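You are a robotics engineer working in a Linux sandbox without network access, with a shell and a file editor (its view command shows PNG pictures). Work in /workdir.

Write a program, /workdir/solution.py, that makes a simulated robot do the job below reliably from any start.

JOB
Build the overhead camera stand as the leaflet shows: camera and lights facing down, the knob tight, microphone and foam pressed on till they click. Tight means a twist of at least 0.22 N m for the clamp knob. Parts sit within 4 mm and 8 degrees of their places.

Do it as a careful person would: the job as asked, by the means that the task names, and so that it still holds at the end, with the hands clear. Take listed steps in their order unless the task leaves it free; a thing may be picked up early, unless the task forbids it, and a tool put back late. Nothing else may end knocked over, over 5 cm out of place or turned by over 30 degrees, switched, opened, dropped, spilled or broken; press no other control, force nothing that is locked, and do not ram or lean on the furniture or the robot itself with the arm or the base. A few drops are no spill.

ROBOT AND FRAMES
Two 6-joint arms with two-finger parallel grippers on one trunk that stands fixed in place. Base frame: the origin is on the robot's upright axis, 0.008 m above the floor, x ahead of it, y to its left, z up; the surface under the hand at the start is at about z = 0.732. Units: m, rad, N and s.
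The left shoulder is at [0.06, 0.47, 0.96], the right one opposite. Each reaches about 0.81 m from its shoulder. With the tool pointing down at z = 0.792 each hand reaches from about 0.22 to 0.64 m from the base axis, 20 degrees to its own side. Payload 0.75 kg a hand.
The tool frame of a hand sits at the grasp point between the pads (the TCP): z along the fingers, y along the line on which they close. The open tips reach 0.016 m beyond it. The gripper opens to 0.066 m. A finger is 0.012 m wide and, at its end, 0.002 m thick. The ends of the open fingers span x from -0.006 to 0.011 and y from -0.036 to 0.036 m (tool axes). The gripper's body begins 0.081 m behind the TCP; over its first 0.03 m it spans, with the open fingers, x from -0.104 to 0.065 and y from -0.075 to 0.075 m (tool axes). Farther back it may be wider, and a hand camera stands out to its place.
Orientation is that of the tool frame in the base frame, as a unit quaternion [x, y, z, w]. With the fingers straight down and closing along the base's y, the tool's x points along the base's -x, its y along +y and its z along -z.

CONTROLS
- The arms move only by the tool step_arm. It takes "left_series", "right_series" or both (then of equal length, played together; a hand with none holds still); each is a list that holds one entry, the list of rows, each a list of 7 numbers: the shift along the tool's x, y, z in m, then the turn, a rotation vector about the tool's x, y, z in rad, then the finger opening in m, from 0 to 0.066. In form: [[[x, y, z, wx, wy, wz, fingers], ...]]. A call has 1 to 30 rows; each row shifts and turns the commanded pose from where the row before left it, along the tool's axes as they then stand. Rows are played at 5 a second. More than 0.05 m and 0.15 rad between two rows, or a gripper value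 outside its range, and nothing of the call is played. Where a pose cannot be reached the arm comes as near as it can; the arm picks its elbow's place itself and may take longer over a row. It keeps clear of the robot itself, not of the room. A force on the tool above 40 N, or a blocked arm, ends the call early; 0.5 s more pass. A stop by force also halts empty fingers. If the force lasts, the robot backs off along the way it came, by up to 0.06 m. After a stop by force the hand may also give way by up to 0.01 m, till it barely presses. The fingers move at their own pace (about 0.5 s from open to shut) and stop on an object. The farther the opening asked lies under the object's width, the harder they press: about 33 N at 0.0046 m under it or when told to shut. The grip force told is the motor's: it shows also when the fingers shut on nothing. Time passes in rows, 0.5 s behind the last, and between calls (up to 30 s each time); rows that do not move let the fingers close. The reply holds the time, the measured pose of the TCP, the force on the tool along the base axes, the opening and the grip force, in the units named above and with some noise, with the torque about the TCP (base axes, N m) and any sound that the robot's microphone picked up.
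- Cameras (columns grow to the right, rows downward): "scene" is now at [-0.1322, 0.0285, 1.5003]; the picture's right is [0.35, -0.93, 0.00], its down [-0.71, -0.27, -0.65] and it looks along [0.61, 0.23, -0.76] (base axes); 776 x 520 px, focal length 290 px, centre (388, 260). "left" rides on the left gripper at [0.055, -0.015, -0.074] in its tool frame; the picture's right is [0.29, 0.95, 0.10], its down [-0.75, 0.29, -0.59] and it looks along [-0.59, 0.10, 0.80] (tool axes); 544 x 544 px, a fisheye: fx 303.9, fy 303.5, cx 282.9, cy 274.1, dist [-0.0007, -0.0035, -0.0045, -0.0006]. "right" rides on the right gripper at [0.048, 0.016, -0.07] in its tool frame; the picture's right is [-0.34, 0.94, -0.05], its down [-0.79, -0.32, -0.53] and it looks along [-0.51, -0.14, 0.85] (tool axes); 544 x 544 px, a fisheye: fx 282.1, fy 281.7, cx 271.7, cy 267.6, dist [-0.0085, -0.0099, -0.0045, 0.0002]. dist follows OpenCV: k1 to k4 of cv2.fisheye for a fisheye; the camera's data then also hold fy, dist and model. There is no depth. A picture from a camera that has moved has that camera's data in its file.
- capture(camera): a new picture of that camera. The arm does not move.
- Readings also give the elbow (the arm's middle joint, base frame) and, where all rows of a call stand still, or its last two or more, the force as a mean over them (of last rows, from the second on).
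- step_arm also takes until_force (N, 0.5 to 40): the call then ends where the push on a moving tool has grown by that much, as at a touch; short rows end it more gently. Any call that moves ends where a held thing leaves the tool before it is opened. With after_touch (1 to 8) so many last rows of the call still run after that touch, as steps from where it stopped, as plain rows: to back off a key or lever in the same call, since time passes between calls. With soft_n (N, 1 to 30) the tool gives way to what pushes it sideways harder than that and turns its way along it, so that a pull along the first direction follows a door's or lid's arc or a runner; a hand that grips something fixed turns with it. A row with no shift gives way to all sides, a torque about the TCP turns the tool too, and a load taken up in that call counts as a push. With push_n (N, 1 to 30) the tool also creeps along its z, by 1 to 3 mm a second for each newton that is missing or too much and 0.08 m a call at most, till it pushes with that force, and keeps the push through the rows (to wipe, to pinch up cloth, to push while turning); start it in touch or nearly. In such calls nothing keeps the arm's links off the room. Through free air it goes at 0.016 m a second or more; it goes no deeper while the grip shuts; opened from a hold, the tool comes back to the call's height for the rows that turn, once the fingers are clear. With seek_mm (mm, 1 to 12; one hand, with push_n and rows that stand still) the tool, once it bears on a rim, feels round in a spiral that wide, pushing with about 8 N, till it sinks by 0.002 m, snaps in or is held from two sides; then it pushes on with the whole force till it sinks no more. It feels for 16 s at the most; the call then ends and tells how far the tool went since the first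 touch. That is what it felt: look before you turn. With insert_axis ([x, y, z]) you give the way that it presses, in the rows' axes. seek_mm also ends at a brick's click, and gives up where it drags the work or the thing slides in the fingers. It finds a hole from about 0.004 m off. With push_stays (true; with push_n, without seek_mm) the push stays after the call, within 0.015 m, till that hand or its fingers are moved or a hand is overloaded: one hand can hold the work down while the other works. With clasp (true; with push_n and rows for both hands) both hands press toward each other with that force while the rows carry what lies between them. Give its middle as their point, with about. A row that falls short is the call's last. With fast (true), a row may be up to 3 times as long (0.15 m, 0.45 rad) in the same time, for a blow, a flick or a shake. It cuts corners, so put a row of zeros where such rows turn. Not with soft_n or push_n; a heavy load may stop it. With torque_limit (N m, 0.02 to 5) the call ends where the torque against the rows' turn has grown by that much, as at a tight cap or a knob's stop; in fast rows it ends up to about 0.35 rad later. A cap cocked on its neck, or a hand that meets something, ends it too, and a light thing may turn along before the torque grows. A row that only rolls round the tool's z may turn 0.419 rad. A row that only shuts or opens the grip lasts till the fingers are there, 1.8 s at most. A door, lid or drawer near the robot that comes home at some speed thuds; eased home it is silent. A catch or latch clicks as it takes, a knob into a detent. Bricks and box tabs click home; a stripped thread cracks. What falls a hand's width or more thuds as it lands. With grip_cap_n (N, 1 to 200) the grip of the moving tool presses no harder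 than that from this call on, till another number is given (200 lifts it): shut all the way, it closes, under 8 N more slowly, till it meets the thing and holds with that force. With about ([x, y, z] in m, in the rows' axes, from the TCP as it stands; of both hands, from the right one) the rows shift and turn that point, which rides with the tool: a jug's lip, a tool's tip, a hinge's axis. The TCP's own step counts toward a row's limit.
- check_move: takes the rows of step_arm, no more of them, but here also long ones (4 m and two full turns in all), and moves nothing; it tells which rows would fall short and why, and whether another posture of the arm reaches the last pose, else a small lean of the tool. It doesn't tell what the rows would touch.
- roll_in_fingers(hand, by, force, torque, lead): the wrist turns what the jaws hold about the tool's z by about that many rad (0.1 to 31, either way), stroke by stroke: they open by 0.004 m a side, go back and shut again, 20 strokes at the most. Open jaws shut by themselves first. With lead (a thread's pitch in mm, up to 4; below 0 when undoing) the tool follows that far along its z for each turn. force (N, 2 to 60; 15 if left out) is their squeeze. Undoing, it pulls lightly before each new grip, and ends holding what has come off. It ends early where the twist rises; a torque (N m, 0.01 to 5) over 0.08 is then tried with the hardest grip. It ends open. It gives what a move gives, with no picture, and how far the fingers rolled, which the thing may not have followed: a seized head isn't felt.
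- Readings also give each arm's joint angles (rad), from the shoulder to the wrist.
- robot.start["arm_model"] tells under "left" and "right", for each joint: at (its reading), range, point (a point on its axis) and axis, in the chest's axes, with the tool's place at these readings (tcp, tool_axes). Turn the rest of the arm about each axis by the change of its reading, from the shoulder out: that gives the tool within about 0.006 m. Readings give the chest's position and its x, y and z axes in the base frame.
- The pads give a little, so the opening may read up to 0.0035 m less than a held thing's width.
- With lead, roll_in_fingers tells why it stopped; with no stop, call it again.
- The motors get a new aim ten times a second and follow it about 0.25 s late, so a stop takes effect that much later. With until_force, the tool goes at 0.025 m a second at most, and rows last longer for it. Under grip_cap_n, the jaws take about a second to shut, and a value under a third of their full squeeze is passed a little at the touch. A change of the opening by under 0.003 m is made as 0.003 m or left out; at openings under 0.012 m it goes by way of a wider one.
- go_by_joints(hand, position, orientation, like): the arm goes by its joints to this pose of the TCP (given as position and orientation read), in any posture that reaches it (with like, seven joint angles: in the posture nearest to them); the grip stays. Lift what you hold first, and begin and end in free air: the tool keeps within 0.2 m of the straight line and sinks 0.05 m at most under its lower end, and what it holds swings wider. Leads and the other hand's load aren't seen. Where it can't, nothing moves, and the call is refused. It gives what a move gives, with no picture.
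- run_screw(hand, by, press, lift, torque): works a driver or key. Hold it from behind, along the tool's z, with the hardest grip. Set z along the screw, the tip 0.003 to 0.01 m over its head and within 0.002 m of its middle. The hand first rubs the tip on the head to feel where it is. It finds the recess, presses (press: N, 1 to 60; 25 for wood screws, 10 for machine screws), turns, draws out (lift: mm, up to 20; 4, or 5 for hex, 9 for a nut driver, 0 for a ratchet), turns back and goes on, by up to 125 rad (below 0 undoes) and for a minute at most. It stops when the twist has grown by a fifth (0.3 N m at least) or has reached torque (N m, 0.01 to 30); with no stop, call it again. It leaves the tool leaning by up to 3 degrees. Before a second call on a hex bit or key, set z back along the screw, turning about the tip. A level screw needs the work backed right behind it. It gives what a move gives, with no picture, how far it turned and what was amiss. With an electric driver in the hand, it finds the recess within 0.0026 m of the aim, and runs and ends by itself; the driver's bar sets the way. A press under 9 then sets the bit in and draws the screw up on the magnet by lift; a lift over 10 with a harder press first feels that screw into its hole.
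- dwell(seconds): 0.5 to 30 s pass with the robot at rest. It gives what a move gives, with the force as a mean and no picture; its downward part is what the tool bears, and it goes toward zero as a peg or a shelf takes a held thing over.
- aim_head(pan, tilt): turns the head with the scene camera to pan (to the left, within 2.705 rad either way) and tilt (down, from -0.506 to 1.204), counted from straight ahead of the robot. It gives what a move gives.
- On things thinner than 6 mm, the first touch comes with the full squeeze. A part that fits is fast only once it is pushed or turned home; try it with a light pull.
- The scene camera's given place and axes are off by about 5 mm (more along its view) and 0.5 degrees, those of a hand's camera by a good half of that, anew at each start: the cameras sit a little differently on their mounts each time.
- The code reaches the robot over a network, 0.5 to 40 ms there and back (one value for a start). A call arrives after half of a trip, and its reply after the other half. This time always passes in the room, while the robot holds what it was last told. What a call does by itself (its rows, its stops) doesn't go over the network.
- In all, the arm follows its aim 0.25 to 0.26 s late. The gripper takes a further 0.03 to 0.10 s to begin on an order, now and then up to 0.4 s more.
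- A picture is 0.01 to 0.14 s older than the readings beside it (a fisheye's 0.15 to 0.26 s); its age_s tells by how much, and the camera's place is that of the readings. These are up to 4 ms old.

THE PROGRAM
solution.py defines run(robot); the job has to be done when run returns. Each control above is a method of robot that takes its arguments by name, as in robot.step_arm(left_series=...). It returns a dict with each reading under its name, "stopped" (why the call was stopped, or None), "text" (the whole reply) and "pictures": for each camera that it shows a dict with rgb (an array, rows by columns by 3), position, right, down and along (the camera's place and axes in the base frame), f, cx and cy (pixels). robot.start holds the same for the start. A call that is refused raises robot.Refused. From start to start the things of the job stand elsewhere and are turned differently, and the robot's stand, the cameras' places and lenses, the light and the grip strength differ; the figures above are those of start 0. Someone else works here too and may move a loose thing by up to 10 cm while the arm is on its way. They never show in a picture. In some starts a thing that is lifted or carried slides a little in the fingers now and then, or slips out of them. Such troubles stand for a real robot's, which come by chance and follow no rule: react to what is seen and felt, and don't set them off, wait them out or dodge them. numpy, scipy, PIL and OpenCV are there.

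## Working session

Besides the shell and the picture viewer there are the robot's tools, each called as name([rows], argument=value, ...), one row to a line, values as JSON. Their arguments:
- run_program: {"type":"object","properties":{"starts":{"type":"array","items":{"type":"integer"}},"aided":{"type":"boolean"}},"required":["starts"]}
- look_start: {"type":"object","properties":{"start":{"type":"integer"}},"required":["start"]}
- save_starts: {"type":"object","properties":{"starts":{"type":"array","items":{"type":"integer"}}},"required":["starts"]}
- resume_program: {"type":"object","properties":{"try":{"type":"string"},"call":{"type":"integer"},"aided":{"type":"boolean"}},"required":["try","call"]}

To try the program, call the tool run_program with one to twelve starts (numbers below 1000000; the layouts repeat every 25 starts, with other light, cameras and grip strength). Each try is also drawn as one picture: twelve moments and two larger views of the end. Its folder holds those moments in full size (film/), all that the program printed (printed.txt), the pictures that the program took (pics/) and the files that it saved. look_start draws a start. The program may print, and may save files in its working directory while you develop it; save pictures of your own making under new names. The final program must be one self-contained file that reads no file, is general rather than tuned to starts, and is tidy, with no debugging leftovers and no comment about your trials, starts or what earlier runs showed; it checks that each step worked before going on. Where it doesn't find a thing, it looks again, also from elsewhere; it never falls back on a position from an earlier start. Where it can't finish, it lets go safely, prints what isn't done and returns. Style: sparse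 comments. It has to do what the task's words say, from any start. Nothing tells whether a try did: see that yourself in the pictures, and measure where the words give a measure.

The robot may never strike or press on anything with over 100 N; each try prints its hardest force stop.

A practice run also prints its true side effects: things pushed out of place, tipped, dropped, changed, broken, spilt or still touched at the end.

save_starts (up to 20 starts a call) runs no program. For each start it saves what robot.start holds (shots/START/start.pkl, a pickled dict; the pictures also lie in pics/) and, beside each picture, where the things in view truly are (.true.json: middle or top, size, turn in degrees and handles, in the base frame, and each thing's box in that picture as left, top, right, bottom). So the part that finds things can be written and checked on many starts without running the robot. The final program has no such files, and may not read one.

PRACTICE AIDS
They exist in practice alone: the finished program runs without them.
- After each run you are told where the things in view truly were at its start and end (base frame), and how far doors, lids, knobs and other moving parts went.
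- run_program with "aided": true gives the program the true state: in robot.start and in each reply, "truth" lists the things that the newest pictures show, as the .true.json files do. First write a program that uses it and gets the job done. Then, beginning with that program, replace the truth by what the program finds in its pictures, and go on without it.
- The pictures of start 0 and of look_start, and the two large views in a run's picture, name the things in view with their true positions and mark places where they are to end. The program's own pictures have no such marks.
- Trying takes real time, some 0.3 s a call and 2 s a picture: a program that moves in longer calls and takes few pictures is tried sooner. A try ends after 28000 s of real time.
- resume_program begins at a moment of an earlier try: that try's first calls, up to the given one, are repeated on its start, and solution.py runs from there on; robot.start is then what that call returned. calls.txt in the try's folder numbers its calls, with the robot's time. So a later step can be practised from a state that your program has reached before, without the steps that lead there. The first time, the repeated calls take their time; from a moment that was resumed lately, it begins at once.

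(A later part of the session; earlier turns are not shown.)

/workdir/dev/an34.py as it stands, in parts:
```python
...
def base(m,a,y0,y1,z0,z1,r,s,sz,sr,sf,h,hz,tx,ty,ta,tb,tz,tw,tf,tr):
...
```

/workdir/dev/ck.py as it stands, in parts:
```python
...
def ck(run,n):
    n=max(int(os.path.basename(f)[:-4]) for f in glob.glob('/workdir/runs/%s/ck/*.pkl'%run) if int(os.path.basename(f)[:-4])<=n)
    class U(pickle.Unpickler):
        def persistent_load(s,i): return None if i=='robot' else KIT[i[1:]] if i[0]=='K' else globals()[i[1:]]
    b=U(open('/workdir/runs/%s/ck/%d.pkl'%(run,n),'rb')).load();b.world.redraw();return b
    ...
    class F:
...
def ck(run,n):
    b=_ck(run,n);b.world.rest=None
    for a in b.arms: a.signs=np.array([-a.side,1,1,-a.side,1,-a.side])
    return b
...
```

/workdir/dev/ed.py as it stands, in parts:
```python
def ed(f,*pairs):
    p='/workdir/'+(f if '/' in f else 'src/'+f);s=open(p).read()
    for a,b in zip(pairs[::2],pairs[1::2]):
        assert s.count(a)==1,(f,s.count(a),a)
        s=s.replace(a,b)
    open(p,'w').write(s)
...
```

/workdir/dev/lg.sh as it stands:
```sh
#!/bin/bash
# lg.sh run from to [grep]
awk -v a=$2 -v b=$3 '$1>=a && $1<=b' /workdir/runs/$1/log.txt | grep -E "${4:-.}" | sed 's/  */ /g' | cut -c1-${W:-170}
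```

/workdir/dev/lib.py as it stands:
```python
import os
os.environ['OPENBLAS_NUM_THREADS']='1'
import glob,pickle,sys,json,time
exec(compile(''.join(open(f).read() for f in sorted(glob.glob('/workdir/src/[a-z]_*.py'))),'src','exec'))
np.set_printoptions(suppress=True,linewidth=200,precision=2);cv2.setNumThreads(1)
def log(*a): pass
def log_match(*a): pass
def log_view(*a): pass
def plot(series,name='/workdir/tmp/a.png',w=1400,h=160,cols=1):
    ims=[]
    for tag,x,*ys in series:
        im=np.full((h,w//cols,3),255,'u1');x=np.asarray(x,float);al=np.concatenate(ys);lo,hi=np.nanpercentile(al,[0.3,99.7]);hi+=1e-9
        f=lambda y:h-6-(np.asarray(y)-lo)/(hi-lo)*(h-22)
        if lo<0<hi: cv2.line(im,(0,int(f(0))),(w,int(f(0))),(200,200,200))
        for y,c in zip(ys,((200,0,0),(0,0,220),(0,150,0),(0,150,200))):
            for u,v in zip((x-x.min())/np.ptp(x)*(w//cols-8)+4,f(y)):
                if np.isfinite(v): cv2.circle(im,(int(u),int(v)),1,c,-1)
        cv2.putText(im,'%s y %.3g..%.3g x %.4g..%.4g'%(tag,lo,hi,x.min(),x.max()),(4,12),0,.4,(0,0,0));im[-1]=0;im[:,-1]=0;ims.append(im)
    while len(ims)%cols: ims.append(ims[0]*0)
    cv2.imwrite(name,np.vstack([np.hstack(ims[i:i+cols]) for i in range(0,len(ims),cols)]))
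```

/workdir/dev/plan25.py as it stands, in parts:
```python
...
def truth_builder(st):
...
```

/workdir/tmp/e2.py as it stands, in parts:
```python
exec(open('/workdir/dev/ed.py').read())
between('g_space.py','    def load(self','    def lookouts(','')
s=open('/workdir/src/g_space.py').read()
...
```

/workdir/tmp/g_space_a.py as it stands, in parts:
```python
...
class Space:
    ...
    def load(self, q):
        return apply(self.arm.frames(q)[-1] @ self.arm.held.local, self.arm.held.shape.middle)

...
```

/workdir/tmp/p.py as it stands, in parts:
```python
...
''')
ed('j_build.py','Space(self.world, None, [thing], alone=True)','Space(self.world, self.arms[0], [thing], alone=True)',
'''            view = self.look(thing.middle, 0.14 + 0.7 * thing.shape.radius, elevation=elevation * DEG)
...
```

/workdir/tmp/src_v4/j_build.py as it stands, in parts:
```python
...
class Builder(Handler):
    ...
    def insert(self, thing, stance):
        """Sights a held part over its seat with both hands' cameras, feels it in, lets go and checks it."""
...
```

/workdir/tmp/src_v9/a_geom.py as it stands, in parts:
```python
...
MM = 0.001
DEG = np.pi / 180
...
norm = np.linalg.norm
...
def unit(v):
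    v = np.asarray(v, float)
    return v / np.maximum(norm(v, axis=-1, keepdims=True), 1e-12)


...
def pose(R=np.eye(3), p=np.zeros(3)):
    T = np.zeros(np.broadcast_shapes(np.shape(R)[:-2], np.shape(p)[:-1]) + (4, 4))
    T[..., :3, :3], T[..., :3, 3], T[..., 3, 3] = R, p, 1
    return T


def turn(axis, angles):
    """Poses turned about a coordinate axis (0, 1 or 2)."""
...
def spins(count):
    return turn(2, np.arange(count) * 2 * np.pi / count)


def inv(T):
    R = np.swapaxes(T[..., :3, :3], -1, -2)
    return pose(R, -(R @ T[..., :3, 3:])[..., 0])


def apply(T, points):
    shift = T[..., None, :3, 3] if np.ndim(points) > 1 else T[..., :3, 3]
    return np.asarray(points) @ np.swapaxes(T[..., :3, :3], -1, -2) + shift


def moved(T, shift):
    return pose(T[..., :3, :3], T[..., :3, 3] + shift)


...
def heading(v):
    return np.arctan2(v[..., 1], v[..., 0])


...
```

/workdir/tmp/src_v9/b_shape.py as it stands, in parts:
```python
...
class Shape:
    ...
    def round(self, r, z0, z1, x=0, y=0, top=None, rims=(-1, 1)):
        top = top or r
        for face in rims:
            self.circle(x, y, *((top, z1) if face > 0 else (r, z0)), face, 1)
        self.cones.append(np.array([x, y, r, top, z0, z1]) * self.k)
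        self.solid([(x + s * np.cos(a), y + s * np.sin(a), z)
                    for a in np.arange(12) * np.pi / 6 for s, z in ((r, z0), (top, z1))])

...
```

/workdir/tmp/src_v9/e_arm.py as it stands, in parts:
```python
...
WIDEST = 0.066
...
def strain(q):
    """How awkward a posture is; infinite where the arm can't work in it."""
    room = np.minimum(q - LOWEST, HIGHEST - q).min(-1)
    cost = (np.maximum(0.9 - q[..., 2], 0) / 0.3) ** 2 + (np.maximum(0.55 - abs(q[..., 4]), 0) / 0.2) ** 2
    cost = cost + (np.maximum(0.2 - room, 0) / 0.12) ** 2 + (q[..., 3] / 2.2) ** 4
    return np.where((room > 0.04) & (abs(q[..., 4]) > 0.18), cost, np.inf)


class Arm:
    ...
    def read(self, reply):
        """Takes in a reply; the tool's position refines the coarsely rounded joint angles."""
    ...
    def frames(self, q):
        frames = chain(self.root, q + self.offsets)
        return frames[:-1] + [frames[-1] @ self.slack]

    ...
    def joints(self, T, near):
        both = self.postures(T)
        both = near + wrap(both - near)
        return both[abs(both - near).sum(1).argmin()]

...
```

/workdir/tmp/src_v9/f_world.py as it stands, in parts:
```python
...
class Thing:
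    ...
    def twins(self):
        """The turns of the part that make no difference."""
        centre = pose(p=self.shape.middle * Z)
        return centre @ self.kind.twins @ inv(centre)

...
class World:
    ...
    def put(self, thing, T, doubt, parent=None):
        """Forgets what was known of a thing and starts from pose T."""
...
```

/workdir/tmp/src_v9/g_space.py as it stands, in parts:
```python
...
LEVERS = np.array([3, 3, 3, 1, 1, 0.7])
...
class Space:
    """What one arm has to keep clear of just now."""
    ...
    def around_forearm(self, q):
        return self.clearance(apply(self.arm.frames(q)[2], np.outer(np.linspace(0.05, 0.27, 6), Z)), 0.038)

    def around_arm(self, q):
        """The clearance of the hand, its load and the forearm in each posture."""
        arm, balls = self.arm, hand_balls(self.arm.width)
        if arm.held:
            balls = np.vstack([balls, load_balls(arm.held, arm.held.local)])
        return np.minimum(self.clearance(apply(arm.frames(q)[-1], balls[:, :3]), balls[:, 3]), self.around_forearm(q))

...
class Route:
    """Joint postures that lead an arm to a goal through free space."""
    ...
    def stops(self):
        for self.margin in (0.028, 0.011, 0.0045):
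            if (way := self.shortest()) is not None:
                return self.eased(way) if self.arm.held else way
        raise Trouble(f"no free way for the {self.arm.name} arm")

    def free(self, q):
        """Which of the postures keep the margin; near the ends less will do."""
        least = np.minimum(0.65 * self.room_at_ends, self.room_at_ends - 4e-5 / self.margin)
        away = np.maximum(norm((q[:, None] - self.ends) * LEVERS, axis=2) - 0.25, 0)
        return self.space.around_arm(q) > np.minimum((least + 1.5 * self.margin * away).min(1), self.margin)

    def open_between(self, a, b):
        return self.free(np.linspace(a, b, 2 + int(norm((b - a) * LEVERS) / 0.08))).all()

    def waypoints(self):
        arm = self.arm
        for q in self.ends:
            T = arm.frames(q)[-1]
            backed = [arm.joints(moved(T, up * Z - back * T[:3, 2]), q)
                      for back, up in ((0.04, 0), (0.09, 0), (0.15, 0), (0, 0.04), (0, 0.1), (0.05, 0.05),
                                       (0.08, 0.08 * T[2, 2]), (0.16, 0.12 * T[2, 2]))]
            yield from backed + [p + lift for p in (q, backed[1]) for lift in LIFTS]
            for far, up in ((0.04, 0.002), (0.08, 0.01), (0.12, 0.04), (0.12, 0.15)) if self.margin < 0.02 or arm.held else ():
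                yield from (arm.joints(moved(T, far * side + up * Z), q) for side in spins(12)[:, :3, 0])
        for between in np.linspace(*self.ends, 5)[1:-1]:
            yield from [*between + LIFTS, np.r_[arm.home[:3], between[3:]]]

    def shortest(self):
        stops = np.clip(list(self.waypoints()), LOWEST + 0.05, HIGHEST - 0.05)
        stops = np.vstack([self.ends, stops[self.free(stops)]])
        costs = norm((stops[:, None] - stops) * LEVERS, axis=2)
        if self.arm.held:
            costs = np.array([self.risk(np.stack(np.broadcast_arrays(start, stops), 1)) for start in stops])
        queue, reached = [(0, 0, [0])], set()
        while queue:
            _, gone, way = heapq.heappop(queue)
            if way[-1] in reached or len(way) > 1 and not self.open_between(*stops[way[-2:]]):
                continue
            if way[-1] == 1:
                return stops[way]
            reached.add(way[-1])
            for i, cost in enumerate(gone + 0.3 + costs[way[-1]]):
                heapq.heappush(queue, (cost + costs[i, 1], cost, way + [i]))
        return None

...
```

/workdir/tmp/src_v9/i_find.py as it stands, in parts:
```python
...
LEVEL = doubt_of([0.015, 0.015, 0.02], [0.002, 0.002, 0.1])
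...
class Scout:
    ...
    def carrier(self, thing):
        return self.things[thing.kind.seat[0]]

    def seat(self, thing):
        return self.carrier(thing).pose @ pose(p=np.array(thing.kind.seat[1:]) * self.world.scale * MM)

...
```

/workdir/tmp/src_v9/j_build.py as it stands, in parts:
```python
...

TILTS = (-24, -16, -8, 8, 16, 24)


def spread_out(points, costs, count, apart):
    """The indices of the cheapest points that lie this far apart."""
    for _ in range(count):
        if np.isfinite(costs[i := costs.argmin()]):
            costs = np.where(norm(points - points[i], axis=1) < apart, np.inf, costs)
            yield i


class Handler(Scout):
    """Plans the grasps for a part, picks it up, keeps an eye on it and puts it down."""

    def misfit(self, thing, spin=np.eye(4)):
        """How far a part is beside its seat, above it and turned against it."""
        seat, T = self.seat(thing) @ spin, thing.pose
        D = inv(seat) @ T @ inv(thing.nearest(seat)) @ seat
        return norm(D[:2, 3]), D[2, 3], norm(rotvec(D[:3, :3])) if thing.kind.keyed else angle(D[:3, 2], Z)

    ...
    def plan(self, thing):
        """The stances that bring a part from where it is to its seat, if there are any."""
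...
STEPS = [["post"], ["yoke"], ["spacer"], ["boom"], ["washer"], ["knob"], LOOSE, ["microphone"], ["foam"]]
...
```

View /workdir/tmp/a.png

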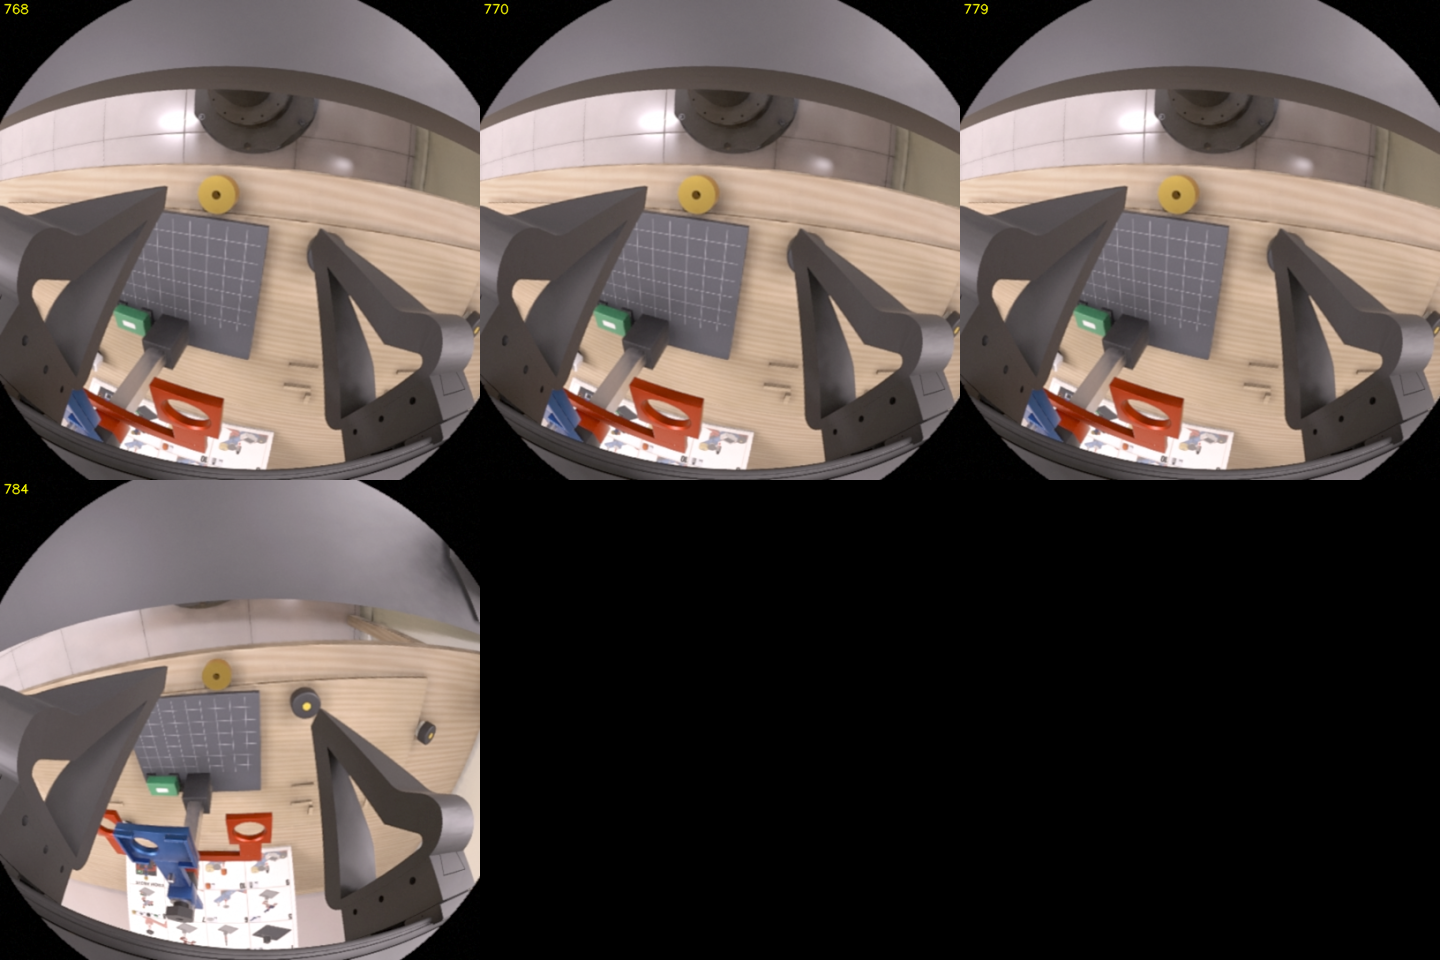

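```bash
cd /workdir && grep -n "weight recognise" runs/036_start146/log.txt | head -5 | cut -c1-150; W=200 dev/lg.sh 036_start146 759 775 | head -20; cat > dev/an70.py <<'E'
exec(open('/workdir/dev/ck.py').read())
import time
b=ck('036_start146',788);w=b.world;t=b.things['weight']
print('weight',t.middle,'base',b.base.pose[:3,3],heading(b.base.pose[:3,0])/DEG)
for n in ('yoke','boom'):
    P=apply(b.things[n].pose,b.things[n].shape.points);print(n,P.min(0),P.max(0))
s=b.plan(t)[0];arm=s.arm
T=t.pose@t.twins[s.twin]@s.grasp.T
print(s.hover,s.opening,s.cost,'tool x',T[:3,0],'z',T[:3,2],s.q)
arm.width=s.opening
sp=Space(w,arm)
for back in (0,.02,.04,.06,.08,.1,.13,.16,.2,.25):
    q=arm.joints(T@pose(p=-back*Z),s.q);print(back,q,round(sp.around_arm(q)*1000,1),round(sp.around_forearm(q)*1000,1))
E
python3 dev/an70.py
```

```text
37:53     see 29 l weight recognise foot 2 ok 0.63 n95 s0 
653:743     see 457 l weight recognise foot 2 ok 0.68 n125 s0 [-0.4 -0.3 -0.6 -38.2 22.9 -0.2]
666:755     see 464 l weight recognise foot 1 ok 0.72 n120 s0 [0.2 -0.3 -0.4 16.9 -3.8 0.0]
681:781     see 473 l weight recognise foot 0 ok 0.87 n119 s0 [-2.0 0.7 -3.8 -19.9 237.7 204.8]
693:793     see 479 l weight recognise foot -1 ok 0.80 n126 s0 [-0.3 -0.3 0.4 -10.2 17.3 -1.4]
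759 board [0.446 0.070 0.746] -86.44
759 see 465 l base track ok 0.71 n802 s1 [-0.2 -0.1 0.5 0.9 -0.7 -1.6]
759 see 466 l second light track ok 0.82 n139 s0 [0.3 -0.0 -0.3 2.7 2.6 -0.0]
759 see 467 l weight track ok 0.70 n124 s1 [-0.2 0.1 -0.0 -10.5 -7.5 -0.3]
759 see 468 l weight dispute 0.00 ok 0.71 n124 s0 [-0.3 0.6 1.1 -1.3 -0.7 0.3]
759 misfit weight 223.7 -199.3 13.6
759 plan weight ((left [0.276 0.126 0.744] lean 35 w 36 7.2) (left [0.496 0.087 0.944] lean 37 w 36 1.5))
764 see 469 l weight track ok 0.90 n81 s1 [-0.2 0.4 -0.6 20.5 1.8 0.0]
767 see 470 l weight track ok 0.88 n81 s0 [-0.2 -0.0 0.2 5.2 -0.5 0.0]
773 TROUBLE the fingers don't get round the weight
weight [0.27 0.13 0.75] base [0.44 0.09 0.75] -88.93082746246006
yoke [ 0.35 -0.01  0.9 ] [0.46 0.18 0.92]
boom [0.32 0.05 0.94] [0.51 0.12 0.97]
0.009000000000000001 0.05034924104604366 5.539595 tool x [-0.87  0.49 -0.01] z [ 0.01 -0.   -1.  ] [-1.01  0.53  1.88  0.01  0.71 -0.5 ]
0 [-1.01  0.53  1.88  0.01  0.71 -0.5 ] 0.1 28.6
0.02 [-1.01  0.48  1.88  0.01  0.76 -0.5 ] 1.9 47.6
0.04 [-1.01  0.44  1.87  0.01  0.82 -0.5 ] -18.1 62.0
0.06 [-1.01  0.39  1.86  0.01  0.87 -0.5 ] -29.3 62.0
0.08 [-1.01  0.35  1.84  0.01  0.93 -0.5 ] -16.7 62.0
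0.1 [-1.01  0.32  1.83  0.01  0.98 -0.5 ] 2.6 62.0
0.13 [-1.01  0.27  1.79  0.01  1.07 -0.5 ] 21.1 62.0
0.16 [-1.02  0.22  1.74  0.    1.16 -0.5 ] 22.4 62.0
0.2 [-1.02  0.18  1.66  0.    1.28 -0.5 ] 27.2 62.0
0.25 [-1.02  0.15  1.54  0.    1.44 -0.5 ] 50.0 62.0
```

```bash
cd /workdir && python3 - <<'E'
import json,glob
for t in json.load(open(glob.glob('shots/21/pics/*scene.true.json')[0]))['things']: print(t['name'],t['centre'],t['yaw'],t['tilt'])
E
cat dev/p25.sh dev/h25.sh; cat dev/data.py | head -80; ls runs | grep -E 'start(21|46|71|96|121|146)$'
```

```text
stand base [0.384, 0.086, 0.779] -89.0 0
post [0.532, 0.063, 0.756] -43.0 90
lamp yoke [0.566, 0.39, 0.757] -146.0 0
spacer block [0.574, 0.182, 0.753] -55.0 0
boom [0.446, -0.091, 0.768] -86.0 0
washer [0.4, 0.295, 0.754] -90.0 0
counterweight [0.275, 0.127, 0.751] -114.0 14
camera [0.593, -0.099, 0.76] 151.0 13
puck light [0.365, 0.462, 0.756] -21.0 22
puck light [0.309, 0.238, 0.759] -145.0 0
spare battery [0.313, -0.174, 0.755] 19.0 0
clamp knob [0.301, 0.457, 0.748] -146.0 0
microphone [0.557, -0.281, 0.755] -178.0 91
foam windshield [0.625, 0.041, 0.75] -98.0 0
camera stand board [0.451, 0.07, 0.746] -86.0 0
cd /workdir;(python3 dev/plan25.py "range(0,25,2)" "$@" > tmp/p0.txt 2>&1 &  python3 dev/plan25.py "range(1,25,2)" "$@" > tmp/p1.txt 2>&1; wait); sort -n tmp/p0.txt tmp/p1.txt
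cd /workdir;(python3 dev/haz25.py "range(0,25,2)" > tmp/p0.txt 2>&1 &  python3 dev/haz25.py "range(1,25,2)" > tmp/p1.txt 2>&1; wait); sort -n tmp/p0.txt tmp/p1.txt | awk '{s+=$2; print} END {print s}'
python3 -c "
import cv2,numpy as np
I=[cv2.imread('tmp/hz%02d.png'%k) for k in range(25)]
cv2.imwrite('tmp/a.png',np.vstack([np.hstack(I[i:i+5]) for i in range(0,25,5)]))"
exec(open('/workdir/dev/lib.py').read())
NAMES={'stand base':'base','post':'post','lamp yoke':'yoke','spacer block':'spacer','boom':'boom','washer':'washer','counterweight':'weight','camera':'camera','puck light':'first light','spare battery':'battery','clamp knob':'knob','microphone':'microphone','foam windshield':'foam'}
STARTS=[1,7,10,11,14,22,23,24,30,34]
def raw(st): return pickle.load(open('/workdir/runs/016_start%d/views.pkl'%st,'rb'))
def mont(ims,size,name='/workdir/tmp/a.png',tags=None,W=1500):
    ims=[cv2.resize(np.ascontiguousarray(i),size,interpolation=cv2.INTER_AREA) for i in ims];c=min(len(ims),W//size[0])
    for i,t in zip(ims,tags or []): cv2.putText(i,str(t),(3,13),0,.42,(255,255,0),1,cv2.LINE_AA)
    while len(ims)%c: ims.append(ims[0]*0)
    cv2.imwrite(name,np.vstack([np.hstack(ims[i:i+c]) for i in range(0,len(ims),c)])[...,::-1])
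class FakeRobot:
    def __init__(s,st): s.start=pickle.load(open('/workdir/runs/016_start%d/rec.pkl'%st,'rb'))[2]
def setup(st):
    d=raw(st);r=FakeRobot(st);arms={n:Arm(r,n,k) for n,k in(('left',1),('right',-1))}
    T={n:Thing(n,KIT[n]) for n in KIT};w=World(r,list(arms.values()),list(T.values()));w.scale=d['scale'];w.redraw()
    for n,a in arms.items(): a.__dict__.update(d['arms'][n]);a.q=a.home
    w.P[:49,:49]=d['P'][:49,:49];w.put(T['base'],d['base'],doubt_of(.001,.003));w.table_height=d['base'][2,3]-.008
    V=[]
    for v in d['views']:
        a=arms[v['arm']];a.q=v['q'];a.width=v['width'];x=View(v['picture'],a);x.tag={'puck':'first light','puck2':'second light'}.get(v['tag'],v['tag']);x.rgb=v['picture']['rgb'];V.append(x);a.q=a.home
    tr={}
    for t in d['truth']:
        n=NAMES.get(t['name'],t['name']);tr['second light' if n in tr else n]=t
    sys.path.insert(0,'/workdir/dev');import replay
    for _,_,x in replay.load('/workdir/runs/016_start%d'%st):
        for t in x.get('truth',[]):
            if t['name'] not in NAMES: tr[t['name']]=t
    off=T['base'].middle-tr['base']['centre']-1.2*MM*Z
    for t in tr.values():
        if 'centre' in t: t['at']=t['centre']+off
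    w.head.mount=camera_pose(d['scene']);sc=View(d['scene'],w.head);sc.rgb=d['scene']['rgb']
    for c,v in((w.head,sc),*[(v.camera,v) for v in V if v.tag=='cal'][::3]):
        x=v.sample(v.spots(T['base'].shape,inv(v.pose)@T['base'].pose)[0][None])[0];c.white=np.median(x/x.mean(1,keepdims=True),0)
    return w,T,V,sc,tr
def crop(v,items,size=150,pad=14):
    al=np.vstack(items);c=(al.min(0)+al.max(0))/2;r=np.ptp(al,axis=0).max()/2+pad;z=size/2/r
    im=cv2.warpAffine((255*(v.rgb/255.)**.75).astype('u1'),np.array([[z,0,size/2-z*c[0]],[0,z,size/2-z*c[1]]]),(size,size),flags=cv2.INTER_CUBIC)
    for u in (al-c)*z+size/2: cv2.circle(im,(int(u[0]*16),int(u[1]*16)),4,(0,255,0),-1,cv2.LINE_AA,4)
    return im
def furnish(w,T,tr):
    t=tr['camera stand leaflet'];l=T['leaflet'];l.size=t['size'][0]/.427/w.scale;w.redraw();R=rot(Z*t['yaw']*DEG);w.put(l,l.around(t['at'],R),doubt_of(.005,.01))
    t=tr['camera stand board'];l=T['board'];w.put(l,pose(rot(Z*t['yaw']*DEG),[*t['at'][:2],T['base'].pose[2,3]]),doubt_of(.003,.01))
def furnish(w,T,sc):
    b=T['base'];w.absorb(sc,b,w.match(sc,b));z=w.table_height
    l=T['leaflet'];m=search(w,sc,l,[moved(turn(2,a*DEG),[x,0,z]) for a in range(-114,-65,8) for x in(.64,.7,.76)],.3,doubt_of(.04,[.003,.003,.1]));P=sc.pose@m.M;eye=sc.pose[:3,3];k=(z-eye[2])/(P[2,3]-eye[2])
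    P[:3,3]=eye+k*(P[:3,3]-eye);l.size=k;w.redraw();w.put(l,P,doubt_of(.005,.01))
    o=T['board'];m=search(w,sc,o,[moved(turn(2,a*DEG),[b.middle[0]+.05,b.middle[1],b.pose[2,3]]) for a in np.arange(-108,-71,1.5)],.1,doubt_of([.01,.01,.001],[.003,.003,.03]));w.put(o,sc.pose@m.M,doubt_of([.005,.005,.001],[.002,.002,.01]))
020_start21
032_start121
035_start121
036_start146
```

```bash
cd /workdir && cat dev/haz25.py; grep -n "def truth_builder" -A28 dev/*.py | cut -d- -f3- | head -50; python3 - <<'E'
import glob,re,collections
d=collections.defaultdict(list)
for f in sorted(glob.glob('/workdir/runs/0[1-3]*_start*/printed.txt')):
    r=f.split('/')[-2];s=int(r.split('start')[1]);t=open(f).read()
    if int(r[:3])>=19 and int(r[:3])<37: d[s%25].append(r[1:3]+('+' if 'is built' in t else '-'))
for k in sorted(d): print(k,' '.join(d[k]))
E
```

```text
__name__='x'
exec(open('/workdir/dev/plan25.py').read())
def stats(sp,S):
    L=norm(np.diff(S,axis=0)*LEVERS,axis=1);q=np.vstack([np.linspace(a,b,2+int(l/.05)) for a,b,l in zip(S,S[1:],L)])
    P=apply(inv(sp.board.pose),apply(sp.arm.frames(q)[-1]@sp.arm.held.local,sp.arm.held.shape.middle));H=np.maximum(P[:,2],.02);h=H*(8+120*np.exp(-np.maximum(P[:,1]+.2,0)/(.6*H)))
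    return h.mean()*L.sum(),P
IM=[]
for st in eval(sys.argv[1]):
    b=truth_builder(st);w=b.world;o=[];t0=time.time();tot=0
    im=np.full((240,300,3),255,'u1');top=lambda p:(int(150+p[0]*340),int(168-p[1]*340));side=lambda p:(int(150+p[0]*340),int(108-p[2]*300))
    for n in sum(STEPS,[]):
        t=b.things[n]
        if t.known and n in ('weight','first light','second light','microphone','foam'):
            P=b.plan(t);r=[];col={'w':(0,170,220),'f':(0,0,0),'s':(200,0,0),'m':(0,160,0)}[n[0]] if n!='foam' else (0,0,255)
            for A,B in zip(P[::2],P[1::2]):
                a=A.arm;a.q=a.joints(moved(A.T,A.hover*Z)@A.grasp.T,A.q);a.width=A.grasp.width
                w.put(t,a.pose@inv(A.grasp.T),LEVEL,a);goal=a.joints(moved(B.T,(B.place.rise+B.hover)*Z)@A.grasp.T,B.q)
                try:
                    h,path=stats(Space(w,a),Route(Space(w,a),goal).stops());tot+=h;r.append('%s%.0f'%(a.name[0],h))
                    for f_ in (top,side): cv2.polylines(im,[np.array([f_(p) for p in path])],False,col,1,cv2.LINE_AA)
                except Trouble: r.append('NOWAY %s %s %s %s'%(a.q,goal,Route(Space(w,a),goal).room_at_ends*1000,apply(inv(b.base.pose),t.middle)))
                a.q=a.home;a.width=WIDEST;w.put(t,B.T,LEVEL)
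            o.append(n[:3]+' '+','.join(r))
        w.put(t,b.seat(t),LEVEL,b.carrier(t))
    for x in w.things[2:]:
        for p in apply(inv(b.board.pose)@x.pose,x.shape.edges[::3,:3]): cv2.circle(im,top(p),0,(150,150,150));cv2.circle(im,side(p),0,(150,150,150))
    cv2.line(im,top((-1,-.2)),top((1,-.2)),0);cv2.putText(im,'%d: %.0f'%(st,tot),(4,14),0,.45,0);cv2.imwrite('/workdir/tmp/hz%02d.png'%st,im)
    print(st,'%.0f'%tot,' | '.join(o),'%.0fs'%(time.time()-t0),flush=True)
dev/plan25.py:2:def truth_builder(st):
    class R: start=pickle.load(open('/workdir/shots/%d/start.pkl'%st,'rb'))
    b=Builder(R);w=b.world;tr={}
    for c in('scene','left','right'):
        for t in json.load(open('/workdir/shots/%d/pics/000_%s.true.json'%(st,c)))['things']:
            n=NAMES.get(t['name'],t['name'])
            if n=='first light' and n in tr and norm(np.subtract(tr[n]['centre'],t['centre']))>.01: n='second light'
            tr[n]=t
    tr.setdefault('camera stand board',dict(centre=np.add(tr['post']['centre'],[-.07,0,0]),yaw=-90,tilt=0));byaw=tr['camera stand board']['yaw']
    w.scale=tr['base']['size'][0]/.2;w.redraw();z=tr['base']['foot_top_z'][0];w.table_height=z-.008
    for n,t in tr.items():
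        n={'camera stand leaflet':'leaflet','camera stand board':'board'}.get(n,n)
        if n not in b.things: continue
        th=b.things[n];R=rot(Z*t['yaw']*DEG)
        if n in('camera','yoke'): R=R@[r for r in th.rests if r[2,2]>.9][0]
        if t['tilt']>45: R=R@rot(X*t['tilt']*DEG)
        if n=='post': R=rot(Z*(byaw+90)*DEG)@rot(X*90*DEG)
        T=th.around(np.array(t['centre']),R)
        if n=='board': T[2,3]=z
        else: T[2,3]+=t['foot_top_z'][0]-apply(T,th.shape.points)[:,2].min()*(n!='base')-T[2,3]*(n=='base')
        w.put(th,T,LEVEL)
    if not b.things['washer'].known: w.put(b.things['washer'],b.board.pose@pose(p=np.array([-235,-30,7])*w.scale*MM),LEVEL)
    for a in b.arms: a.q=a.home
    return b
if __name__=='__main__':
  for st in eval(sys.argv[1]):
    b=truth_builder(st);r=[];t0=time.time()
    for n in sum(STEPS,[]):
        th=b.things[n]
0 19+ 32+ 36+
1 20- 21- 32+ 36+
2 31+ 36+
3 20- 21- 31+ 35+
4 31+ 36+
5 21+ 32+ 36+
6 20- 21- 32- 34+
7 31+ 35+
8 20- 21+ 32+ 36+
9 21+ 32- 35+
10 21- 22- 23- 24- 25- 26- 27- 28- 29- 30- 32+ 36+
11 31+
12 19+ 36+
13 21+ 32+ 35+
14 31+ 35+
15 31+
16 31+
17 31+
18 31+ 35- 36-
19 21- 32- 35+
20 21- 32+ 35- 36+
21 20+ 32- 35- 36-
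22 21+ 32+ 35+
23 20- 21- 31+ 36+
24 31+ 35+
```

```bash
cd /workdir && cat >> dev/an70.py <<'E'
goal=arm.joints(T@pose(p=-2.2*s.hover*Z),s.q);R=Route(sp,goal);R.margin=.0045;T0=arm.frames(goal)[-1]
print(R.room_at_ends)
t0=time.time();sp.around_arm(np.tile(goal,(1000,1)));print('ms per posture',time.time()-t0)
for roll in (-90,-60,-30,0,30,60,90):
    o=[]
    for far in (0,.02,.04,.08,.12):
        for k,side in enumerate(spins(12)[:(12 if far else 1),:3,0]):
            for up in (.002,.012):
                T1=moved(T0@turn(2,roll*DEG),far*side+up*Z);q=arm.joints(T1,goal)
                if R.open_between(goal,q): o.append('%d/%d/%d%s'%(far*100,k,up*1000,'*' if R.open_between(q,arm.joints(moved(T1,.15*Z),q)) else ''))
    print(roll,*o)
print(np.array([t.middle for t in b.parts]))
E
python3 dev/an70.py | tail -24
```

```text
0.2 [-1.02  0.18  1.66  0.    1.28 -0.5 ] 27.2 62.0
0.25 [-1.02  0.15  1.54  0.    1.44 -0.5 ] 50.0 62.0
[0.03 0.  ]
ms per posture 0.1891646385192871
-90
-60
-30 2/9/2 4/9/2
0 0/0/2 2/1/2 2/3/2 2/4/2 2/8/2 2/9/2 2/10/2 2/11/2
30 0/0/2 2/1/2 2/2/2 2/3/2 4/2/2
60 2/2/2 4/2/2
90 2/2/2 4/2/2
[[ 0.4   0.09  0.91]
 [ 0.42  0.09  0.95]
 [ 0.44  0.03  0.77]
 [ 0.27  0.13  0.75]
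 [ 0.62  0.04  0.75]
 [ 0.59 -0.1   0.76]
 [ 0.44  0.09  0.86]
 [ 0.37  0.46  0.76]
 [ 0.31  0.24  0.76]
 [ 0.56 -0.28  0.75]
 [ 0.44  0.09  0.93]
 [ 0.44  0.09  0.97]
 [ 0.44  0.09  0.96]]
```

```bash
cd /workdir && cat > dev/route25.py <<'E'
__name__='x'
exec(open('/workdir/dev/plan25.py').read())
def way(w,a,goal):
    R=Route(Space(w,a),goal);R.eased=lambda x:x
    try: R.stops();m={.028:'',.011:'m',.0045:'T'}[R.margin]
    except Trouble: m='NOWAY'
    a.q=goal;return m
for st in eval(sys.argv[1]):
    b=truth_builder(st);w=b.world;o=[];t0=time.time()
    for n in sum(STEPS,[]):
        t=b.things[n]
        if t.known:
            P=b.plan(t);r=[];at=apply(inv(b.base.pose),t.middle)[:2]*1000
            for A,B in zip(P[::2],P[1::2]):
                a=A.arm;a.width=A.opening
                m=[way(w,a,a.joints(A.T@A.grasp.T@pose(p=-2.2*A.hover*Z),A.q))]
                a.q=a.joints(moved(A.T,A.hover*Z)@A.grasp.T,A.q);a.width=A.grasp.width
                w.put(t,a.pose@inv(A.grasp.T),LEVEL,a);m.append(way(w,a,a.joints(moved(B.T,(B.place.rise+B.hover)*Z)@A.grasp.T,B.q)))
                w.put(t,B.T,LEVEL);a.width=B.opening;a.q=a.joints(B.T@A.grasp.T@pose(p=-2.2*B.hover*Z),B.q);m.append(way(w,a,a.home))
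                a.width=WIDEST
                if A.cost>3.5 or 'T' in m or 'NOWAY' in m: r.append('%s %.1f>%.1f %s'%(a.name[0],A.cost,B.cost,'/'.join(m)))
            if r or not P: o.append('%s(%.0f,%.0f) '%(n[:6],*at)+', '.join(r))
        w.put(t,b.seat(t),LEVEL,b.carrier(t))
    print(st,' | '.join(o),'%.0fs'%(time.time()-t0),flush=True)
E
cat > dev/r25.sh <<'E'
cd /workdir;(python3 dev/route25.py "range(0,25,2)" > tmp/p0.txt 2>&1 &  python3 dev/route25.py "range(1,25,2)" > tmp/p1.txt 2>&1; wait); sort -n tmp/p0.txt tmp/p1.txt
E
time bash dev/r25.sh
```

```text
Still running in the background as job /tmp/bash_jobs.1000/cf88f43f918b (pid 32580).
```

```bash
cat /tmp/bash_jobs.1000/cf88f43f918b/stdout | cut -c1-330
```

```text
0 spacer(-20,227) l 3.6>1.6 // 36s
1  50s
2 post(-31,82) l 3.5>2.0 // | second(1,-204) l 1.0>0.2 m/T/ 48s
3 post(-5,114) r 4.1>2.6 //, r 3.6>2.0 // | first (-369,-124) r 3.5>2.1 m/m/ 92s
4  27s
5 post(6,93) l 4.3>1.4 // | boom(145,-59) r 5.9>4.8 // | weight(-135,-55) r 4.8>7.4 // 60s
6 boom(178,-91) l 5.9>3.1 m/m/ | batter(180,122) r 4.2>2.6 // | weight(-141,-184) l 5.7>7.8 // 82s
7 post(-148,40) l 3.9>2.0 // 45s
8 second(-328,-194) l 5.6>1.4 NOWAY/T/ 116s
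9 post(8,88) r 3.8>2.0 // | weight(-262,-180) l 10.2>8.2 m// | microp(62,-175) r 4.2>2.6 // 40s
10  71s
11 post(14,80) r 3.6>2.0 // | weight(-173,-112) r 5.1>2.8 T/NOWAY/ 53s
12  31s
13 weight(-141,-145) l 4.8>4.9 m// 70s
14 batter(343,45) r 6.0>4.6 // | foam(82,109) r 5.5>2.0 // 50s
15  29s
16 boom(377,-88) r 5.6>5.3 // 39s
17 post(28,91) l 3.6>2.0 // 78s
18 post(12,76) l 3.6>2.0 // | camera(260,-31) r 5.1>4.3 // 72s
19 post(-5,78) r 3.5>1.8 //, r 3.7>2.0 // | spacer(75,-179) r 9.9>2.5 // | batter(248,169) r 4.6>2.4 // | weight(-143,-173) r 3.9>5.7 m// 95s
20 boom(193,-85) r 7.2>2.9 m// 117s
21 post(26,88) r 3.6>2.0 // | weight(-43,-168) l 7.8>0.3 NOWAY/NOWAY/ | camera(189,146) r 3.9>1.1 // | foam(49,181) l 4.9>2.0 m// 49s
22 camera(-127,-325) r 4.2>2.8 // | microp(166,-457) l 3.7>2.3 m// 55s
23 post(28,61) r 3.6>2.0 // | knob(-54,163)  | batter(322,92) r 3.6>4.7 // | foam(175,178) r 5.2>1.7 // 36s
24 post(-21,-213) r 3.6>2.2 // | batter(-226,-160) r 0.1>9.2 /m/T 74s
```

```bash
cd /workdir && cat src/a_geom.py | sed -n 1,120p
```

```text
"""Builds the overhead camera stand.

The parts are found by colour and located by fitting their edges in the hand cameras' pictures. One Kalman
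filter holds their poses together with the arms' joint offsets, the camera mounts and the kit's size.
Each part is then picked (and regripped if need be), sighted over its seat, lowered by feel and checked.
"""
import contextlib
import functools
import heapq
import itertools

import cv2
import numpy as np
from scipy.spatial import ConvexHull
from scipy.spatial.transform import Rotation

MM = 0.001
DEG = np.pi / 180
X, Y, Z = np.eye(3)
norm = np.linalg.norm


class Trouble(Exception):
    """A step did not work."""


# ---------------------------------------------------------------- geometry

def unit(v):
    v = np.asarray(v, float)
    return v / np.maximum(norm(v, axis=-1, keepdims=True), 1e-12)


def rot(vector):
    return cv2.Rodrigues(np.asarray(vector, float))[0]


def rotvec(R):
    return Rotation.from_matrix(R).as_rotvec()


def pose(R=np.eye(3), p=np.zeros(3)):
    T = np.zeros(np.broadcast_shapes(np.shape(R)[:-2], np.shape(p)[:-1]) + (4, 4))
    T[..., :3, :3], T[..., :3, 3], T[..., 3, 3] = R, p, 1
    return T


def turn(axis, angles):
    """Poses turned about a coordinate axis (0, 1 or 2)."""
    i, j = (axis + 1) % 3, (axis + 2) % 3
    T = np.tile(np.eye(4), np.shape(angles) + (1, 1))
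    T[..., i, i] = T[..., j, j] = np.cos(angles)
    T[..., j, i] = np.sin(angles)
    T[..., i, j] = -T[..., j, i]
    return T


def spins(count):
    return turn(2, np.arange(count) * 2 * np.pi / count)


def inv(T):
    R = np.swapaxes(T[..., :3, :3], -1, -2)
    return pose(R, -(R @ T[..., :3, 3:])[..., 0])


def apply(T, points):
    shift = T[..., None, :3, 3] if np.ndim(points) > 1 else T[..., :3, 3]
    return np.asarray(points) @ np.swapaxes(T[..., :3, :3], -1, -2) + shift


def moved(T, shift):
    return pose(T[..., :3, :3], T[..., :3, 3] + shift)


def turned(T, R, pivot):
    return pose(R, pivot - R @ pivot) @ T


def step(d):
    """The pose of a shift and a rotation vector."""
    return pose(rot(d[3:]), d[:3])


def gap(A, B):
    """The step from A to B in the axes of A."""
    D = inv(A) @ B
    return np.r_[D[:3, 3], rotvec(D[:3, :3])]


def skew(v):
    return np.array([[0, -v[2], v[1]], [v[2], 0, -v[0]], [-v[1], v[0], 0]])


def adjoint(T):
    A = np.zeros((6, 6))
    A[:3, :3] = A[3:, 3:] = T[:3, :3]
    A[:3, 3:] = skew(T[:3, 3]) @ T[:3, :3]
    return A


def swing(a, b):
    """The shortest rotation from direction a to direction b."""
    return rot(unit(np.cross(a, b) + 1e-11 * X) * angle(a, b))


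def angle(a, b):
    return np.arctan2(norm(np.cross(a, b), axis=-1), np.sum(np.multiply(a, b), -1))


def heading(v):
    return np.arctan2(v[..., 1], v[..., 0])


def ramp(value, zero, one):
    return np.clip((value - zero) / (one - zero), 0, 1)


def wrap(a, period=2 * np.pi):
    return (a + period / 2) % period - period / 2
```

```bash
cd /workdir && cat dev/lib.py && python3 - <<'E'
import sys;sys.path.insert(0,'dev')
from ed import *
between('j_build.py','def spread_out(','class Handler(','')
ed('j_build.py','TILTS = (-24, -16, -8, 8, 16, 24)\n\n\n','TILTS = (-24, -16, -8, 8, 16, 24)\n\n\n')
open('src/a_geom.py','a').write('''

def spread_out(points, costs, count, apart):
    """The indices of the cheapest points that lie this far apart."""
    for _ in range(count):
        if np.isfinite(costs[i := costs.argmin()]):
            costs = np.where(norm(points - points[i], axis=1) < apart, np.inf, costs)
            yield i
''')
ed('g_space.py','''        for between in np.linspace(*self.ends, 5)[1:-1]:
''','''            if self.margin < 0.01:
                yield from self.escape(q)
        for between in np.linspace(*self.ends, 5)[1:-1]:
''','''    def shortest(self):
''','''    def escape(self, q):
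        """Postures that wind up and away from a cramped one, grown in random steps."""
        chance, ways, start = np.random.default_rng(0), q[None, None], self.arm.frames(q)[-1][:3, 3]
        for _ in range(40):
            ways = ways[chance.integers(len(ways), size=400)]
            tips = ways[:, -1] + unit(chance.normal(size=(400, 6))) / LEVERS * np.linspace(0, 0.16, 400)[:, None]
            gone = self.arm.frames(tips)[-1][:, :3, 3] - start
            costs = np.where(self.free(tips), 0.01 * strain(tips) - norm(gone, axis=1) - gone[:, 2], np.inf)
            ways = np.hstack([ways, tips[:, None]])[[*spread_out(tips * LEVERS, costs, 60, 0.14), 0]]
        return ways[0]

    def shortest(self):
''')
E
cat > dev/an70.py <<'E'
exec(open('/workdir/dev/ck.py').read())
import time
b=ck('036_start146',788);w=b.world;t=b.things['weight']
s=b.plan(t)[0];arm=s.arm
T=t.pose@t.twins[s.twin]@s.grasp.T
arm.width=s.opening
sp=Space(w,arm)
goal=arm.joints(T@pose(p=-2.2*s.hover*Z),s.q);R=Route(sp,goal);R.margin=.0045
t0=time.time();W=R.escape(goal);print(time.time()-t0)
for q in W[::2]: F=arm.frames(q)[-1];print(F[:3,3]*1000,F[:3,0],F[:3,2],round(sp.around_arm(q)*1000,1))
t0=time.time();print(R.stops(),time.time()-t0)
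E
python3 dev/an70.py
```

```text
import os
os.environ['OPENBLAS_NUM_THREADS']='1'
import glob,pickle,sys,json,time
exec(compile(''.join(open(f).read() for f in sorted(glob.glob('/workdir/src/[a-z]_*.py'))),'src','exec'))
np.set_printoptions(suppress=True,linewidth=200,precision=2);cv2.setNumThreads(1)
def log(*a): pass
def log_match(*a): pass
def log_view(*a): pass
def plot(series,name='/workdir/tmp/a.png',w=1400,h=160,cols=1):
    ims=[]
    for tag,x,*ys in series:
        im=np.full((h,w//cols,3),255,'u1');x=np.asarray(x,float);al=np.concatenate(ys);lo,hi=np.nanpercentile(al,[0.3,99.7]);hi+=1e-9
        f=lambda y:h-6-(np.asarray(y)-lo)/(hi-lo)*(h-22)
        if lo<0<hi: cv2.line(im,(0,int(f(0))),(w,int(f(0))),(200,200,200))
        for y,c in zip(ys,((200,0,0),(0,0,220),(0,150,0),(0,150,200))):
            for u,v in zip((x-x.min())/np.ptp(x)*(w//cols-8)+4,f(y)):
                if np.isfinite(v): cv2.circle(im,(int(u),int(v)),1,c,-1)
        cv2.putText(im,'%s y %.3g..%.3g x %.4g..%.4g'%(tag,lo,hi,x.min(),x.max()),(4,12),0,.4,(0,0,0));im[-1]=0;im[:,-1]=0;ims.append(im)
    while len(ims)%cols: ims.append(ims[0]*0)
    cv2.imwrite(name,np.vstack([np.hstack(ims[i:i+cols]) for i in range(0,len(ims),cols)]))
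2.4090375900268555
[276.05 125.41 784.3 ] [-0.87  0.49 -0.01] [ 0.01 -0.   -1.  ] 2.1
[263.54 151.26 778.82] [-0.82  0.57  0.1 ] [-0.03  0.13 -0.99] -2.6
[259.13 180.51 778.78] [-0.79  0.59  0.18] [-0.02  0.25 -0.97] -6.2
[258.   224.43 779.57] [-0.8   0.5   0.34] [-0.14  0.4  -0.91] -0.8
[261.12 230.73 778.8 ] [-0.8   0.49  0.35] [-0.13  0.42 -0.9 ] -3.1
[251.9  265.87 776.32] [-0.75  0.47  0.46] [-0.16  0.56 -0.82] -1.5
[284.96 268.37 787.46] [-0.8   0.47  0.38] [-0.04  0.58 -0.81] -1.9
[284.91 279.26 789.62] [-0.81  0.42  0.41] [-0.06  0.64 -0.77] -2.6
[280.38 295.82 798.25] [-0.7   0.5   0.51] [-0.05  0.68 -0.73] 5.8
[272.54 302.38 803.63] [-0.55  0.55  0.63] [-0.11  0.7  -0.71] 5.5
[301.12 329.88 833.44] [-0.61  0.5   0.61] [ 0.01  0.78 -0.63] 3.5
[320.69 362.51 858.27] [-0.61  0.41  0.67] [ 0.09  0.88 -0.46] 6.3
[321.31 372.62 884.3 ] [-0.59  0.3   0.75] [ 0.06  0.94 -0.33] 0.9
[330.7  389.49 896.94] [-0.7   0.27  0.66] [ 0.1   0.95 -0.28] 6.3
[336.12 384.45 932.57] [-0.72  0.24  0.66] [ 0.13  0.97 -0.21] 21.1
[338.2  391.82 965.5 ] [-0.77  0.15  0.62] [ 0.12  0.99 -0.09] 35.5
[347.05 374.9  987.41] [-0.73  0.16  0.67] [ 0.19  0.98 -0.03] 24.0
[ 353.35  385.66 1001.31] [-0.75  0.09  0.66] [ 0.1   0.99 -0.01] 31.9
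[ 356.53  403.03 1032.56] [-0.79  0.01  0.61] [0.06 1.   0.07] 48.9
[ 359.04  399.26 1048.56] [-0.85  0.05  0.52] [0.1  0.99 0.07] 47.3
[ 381.8   389.08 1065.38] [-0.89  0.13  0.45] [0.22 0.97 0.14] 50.9
[[-1.08  0.04  1.84 -0.05  1.32 -0.75]
 [-0.84  0.43  1.96  0.95  1.93 -0.32]
 [-0.92  0.51  1.98  0.41  1.42 -0.21]
 [-1.01  0.48  1.88  0.01  0.76 -0.5 ]] 13.105614185333252
```

```bash
cd /workdir && python3 - <<'E'
import sys;sys.path.insert(0,'dev')
from ed import *
between('g_space.py','    def escape(self, q):','    def shortest(self):','''    def escape(self, q):
        """Postures that wind up and away from a cramped one, grown in random steps."""
        chance, ways, start = np.random.default_rng(0), q[None, None], self.arm.frames(q)[-1][:3, 3]
        least = min(self.space.around_arm(q) - MM, MM)
        for _ in range(40):
            ways = ways[chance.integers(len(ways), size=400)]
            tips = ways[:, -1] + unit(chance.normal(size=(400, 6))) / LEVERS * np.linspace(0, 0.16, 400)[:, None]
            gone, room = self.arm.frames(tips)[-1][:, :3, 3] - start, self.space.around_arm(tips)
            costs = np.where(room > least, -norm(gone, axis=1) - gone[:, 2] - 3 * room, np.inf)
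            ways = np.hstack([ways, tips[:, None]])[list(spread_out(tips * LEVERS, costs, 60, 0.14))]
        return ways[0]

''')
E
python3 dev/an70.py; python3 dev/route25.py "[8]" & python3 dev/route25.py "[11,21]"; wait
```

```text
2.5811519622802734
[276.05 125.41 784.3 ] [-0.87  0.49 -0.01] [ 0.01 -0.   -1.  ] 2.1
[276.8  146.64 784.76] [-0.8   0.6   0.05] [ 0.03  0.12 -0.99] 4.1
[277.4  168.11 782.97] [-0.8   0.6   0.07] [ 0.09  0.24 -0.97] 2.9
[277.52 189.76 780.06] [-0.8   0.58  0.16] [ 0.06  0.34 -0.94] 5.0
[286.89 193.68 795.4 ] [-0.78  0.6   0.16] [ 0.1   0.37 -0.92] 1.8
[281.21 198.   797.24] [-0.78  0.59  0.2 ] [ 0.06  0.38 -0.92] 3.2
[274.93 210.49 780.14] [-0.85  0.48  0.21] [ 0.02  0.43 -0.9 ] 1.1
[276.11 215.35 782.91] [-0.84  0.49  0.23] [ 0.04  0.47 -0.88] 2.9
[273.51 234.93 796.86] [-0.79  0.53  0.31] [ 0.05  0.56 -0.83] 2.7
[288.37 270.86 789.67] [-0.87  0.41  0.29] [ 0.08  0.68 -0.73] 5.8
[287.   267.78 799.57] [-0.83  0.46  0.31] [ 0.12  0.7  -0.7 ] 2.9
[283.84 289.84 808.11] [-0.78  0.41  0.47] [ 0.07  0.81 -0.59] 10.6
[281.18 307.66 828.96] [-0.77  0.35  0.53] [ 0.06  0.87 -0.48] 7.4
[271.32 325.47 842.95] [-0.79  0.22  0.57] [-0.03  0.91 -0.4 ] 6.6
[284.18 327.52 836.7 ] [-0.75  0.31  0.59] [ 0.05  0.91 -0.41] 10.2
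[278.2  343.9  857.28] [-0.67  0.26  0.69] [ 0.02  0.94 -0.34] 3.0
[293.29 365.78 869.25] [-0.58  0.21  0.79] [ 0.08  0.98 -0.2 ] 8.5
[289.12 371.   902.91] [-0.71  0.08  0.7 ] [ 0.01  0.99 -0.1 ] 16.9
[301.12 370.13 915.28] [-0.78  0.13  0.62] [ 0.08  0.99 -0.1 ] 17.5
[303.89 383.12 941.68] [-0.82  0.05  0.56] [0.06 1.   0.01] 18.6
[302.08 391.91 960.26] [-0.79 -0.    0.61] [0.09 0.99 0.12] 26.7
[[-1.08  0.04  1.84 -0.05  1.32 -0.75]
 [-0.97  0.04  1.83 -0.04  1.33 -0.64]
 [-0.89  0.52  2.04  0.84  1.99 -0.55]
 [-0.97  0.58  1.98  0.58  1.69 -0.42]
 [-1.01  0.48  1.88  0.01  0.76 -0.5 ]] 19.546680450439453
11 post(14,80) r 3.6>2.0 // | weight(-173,-112) r 5.1>2.8 T/T/ 57s
21 post(26,88) r 3.6>2.0 // | weight(-43,-168) l 7.8>0.3 T/T/ | camera(189,146) r 3.9>1.1 // | foam(49,181) l 4.9>2.0 m// 75s
8 second(-328,-194) l 5.6>1.4 T/T/ 142s
```

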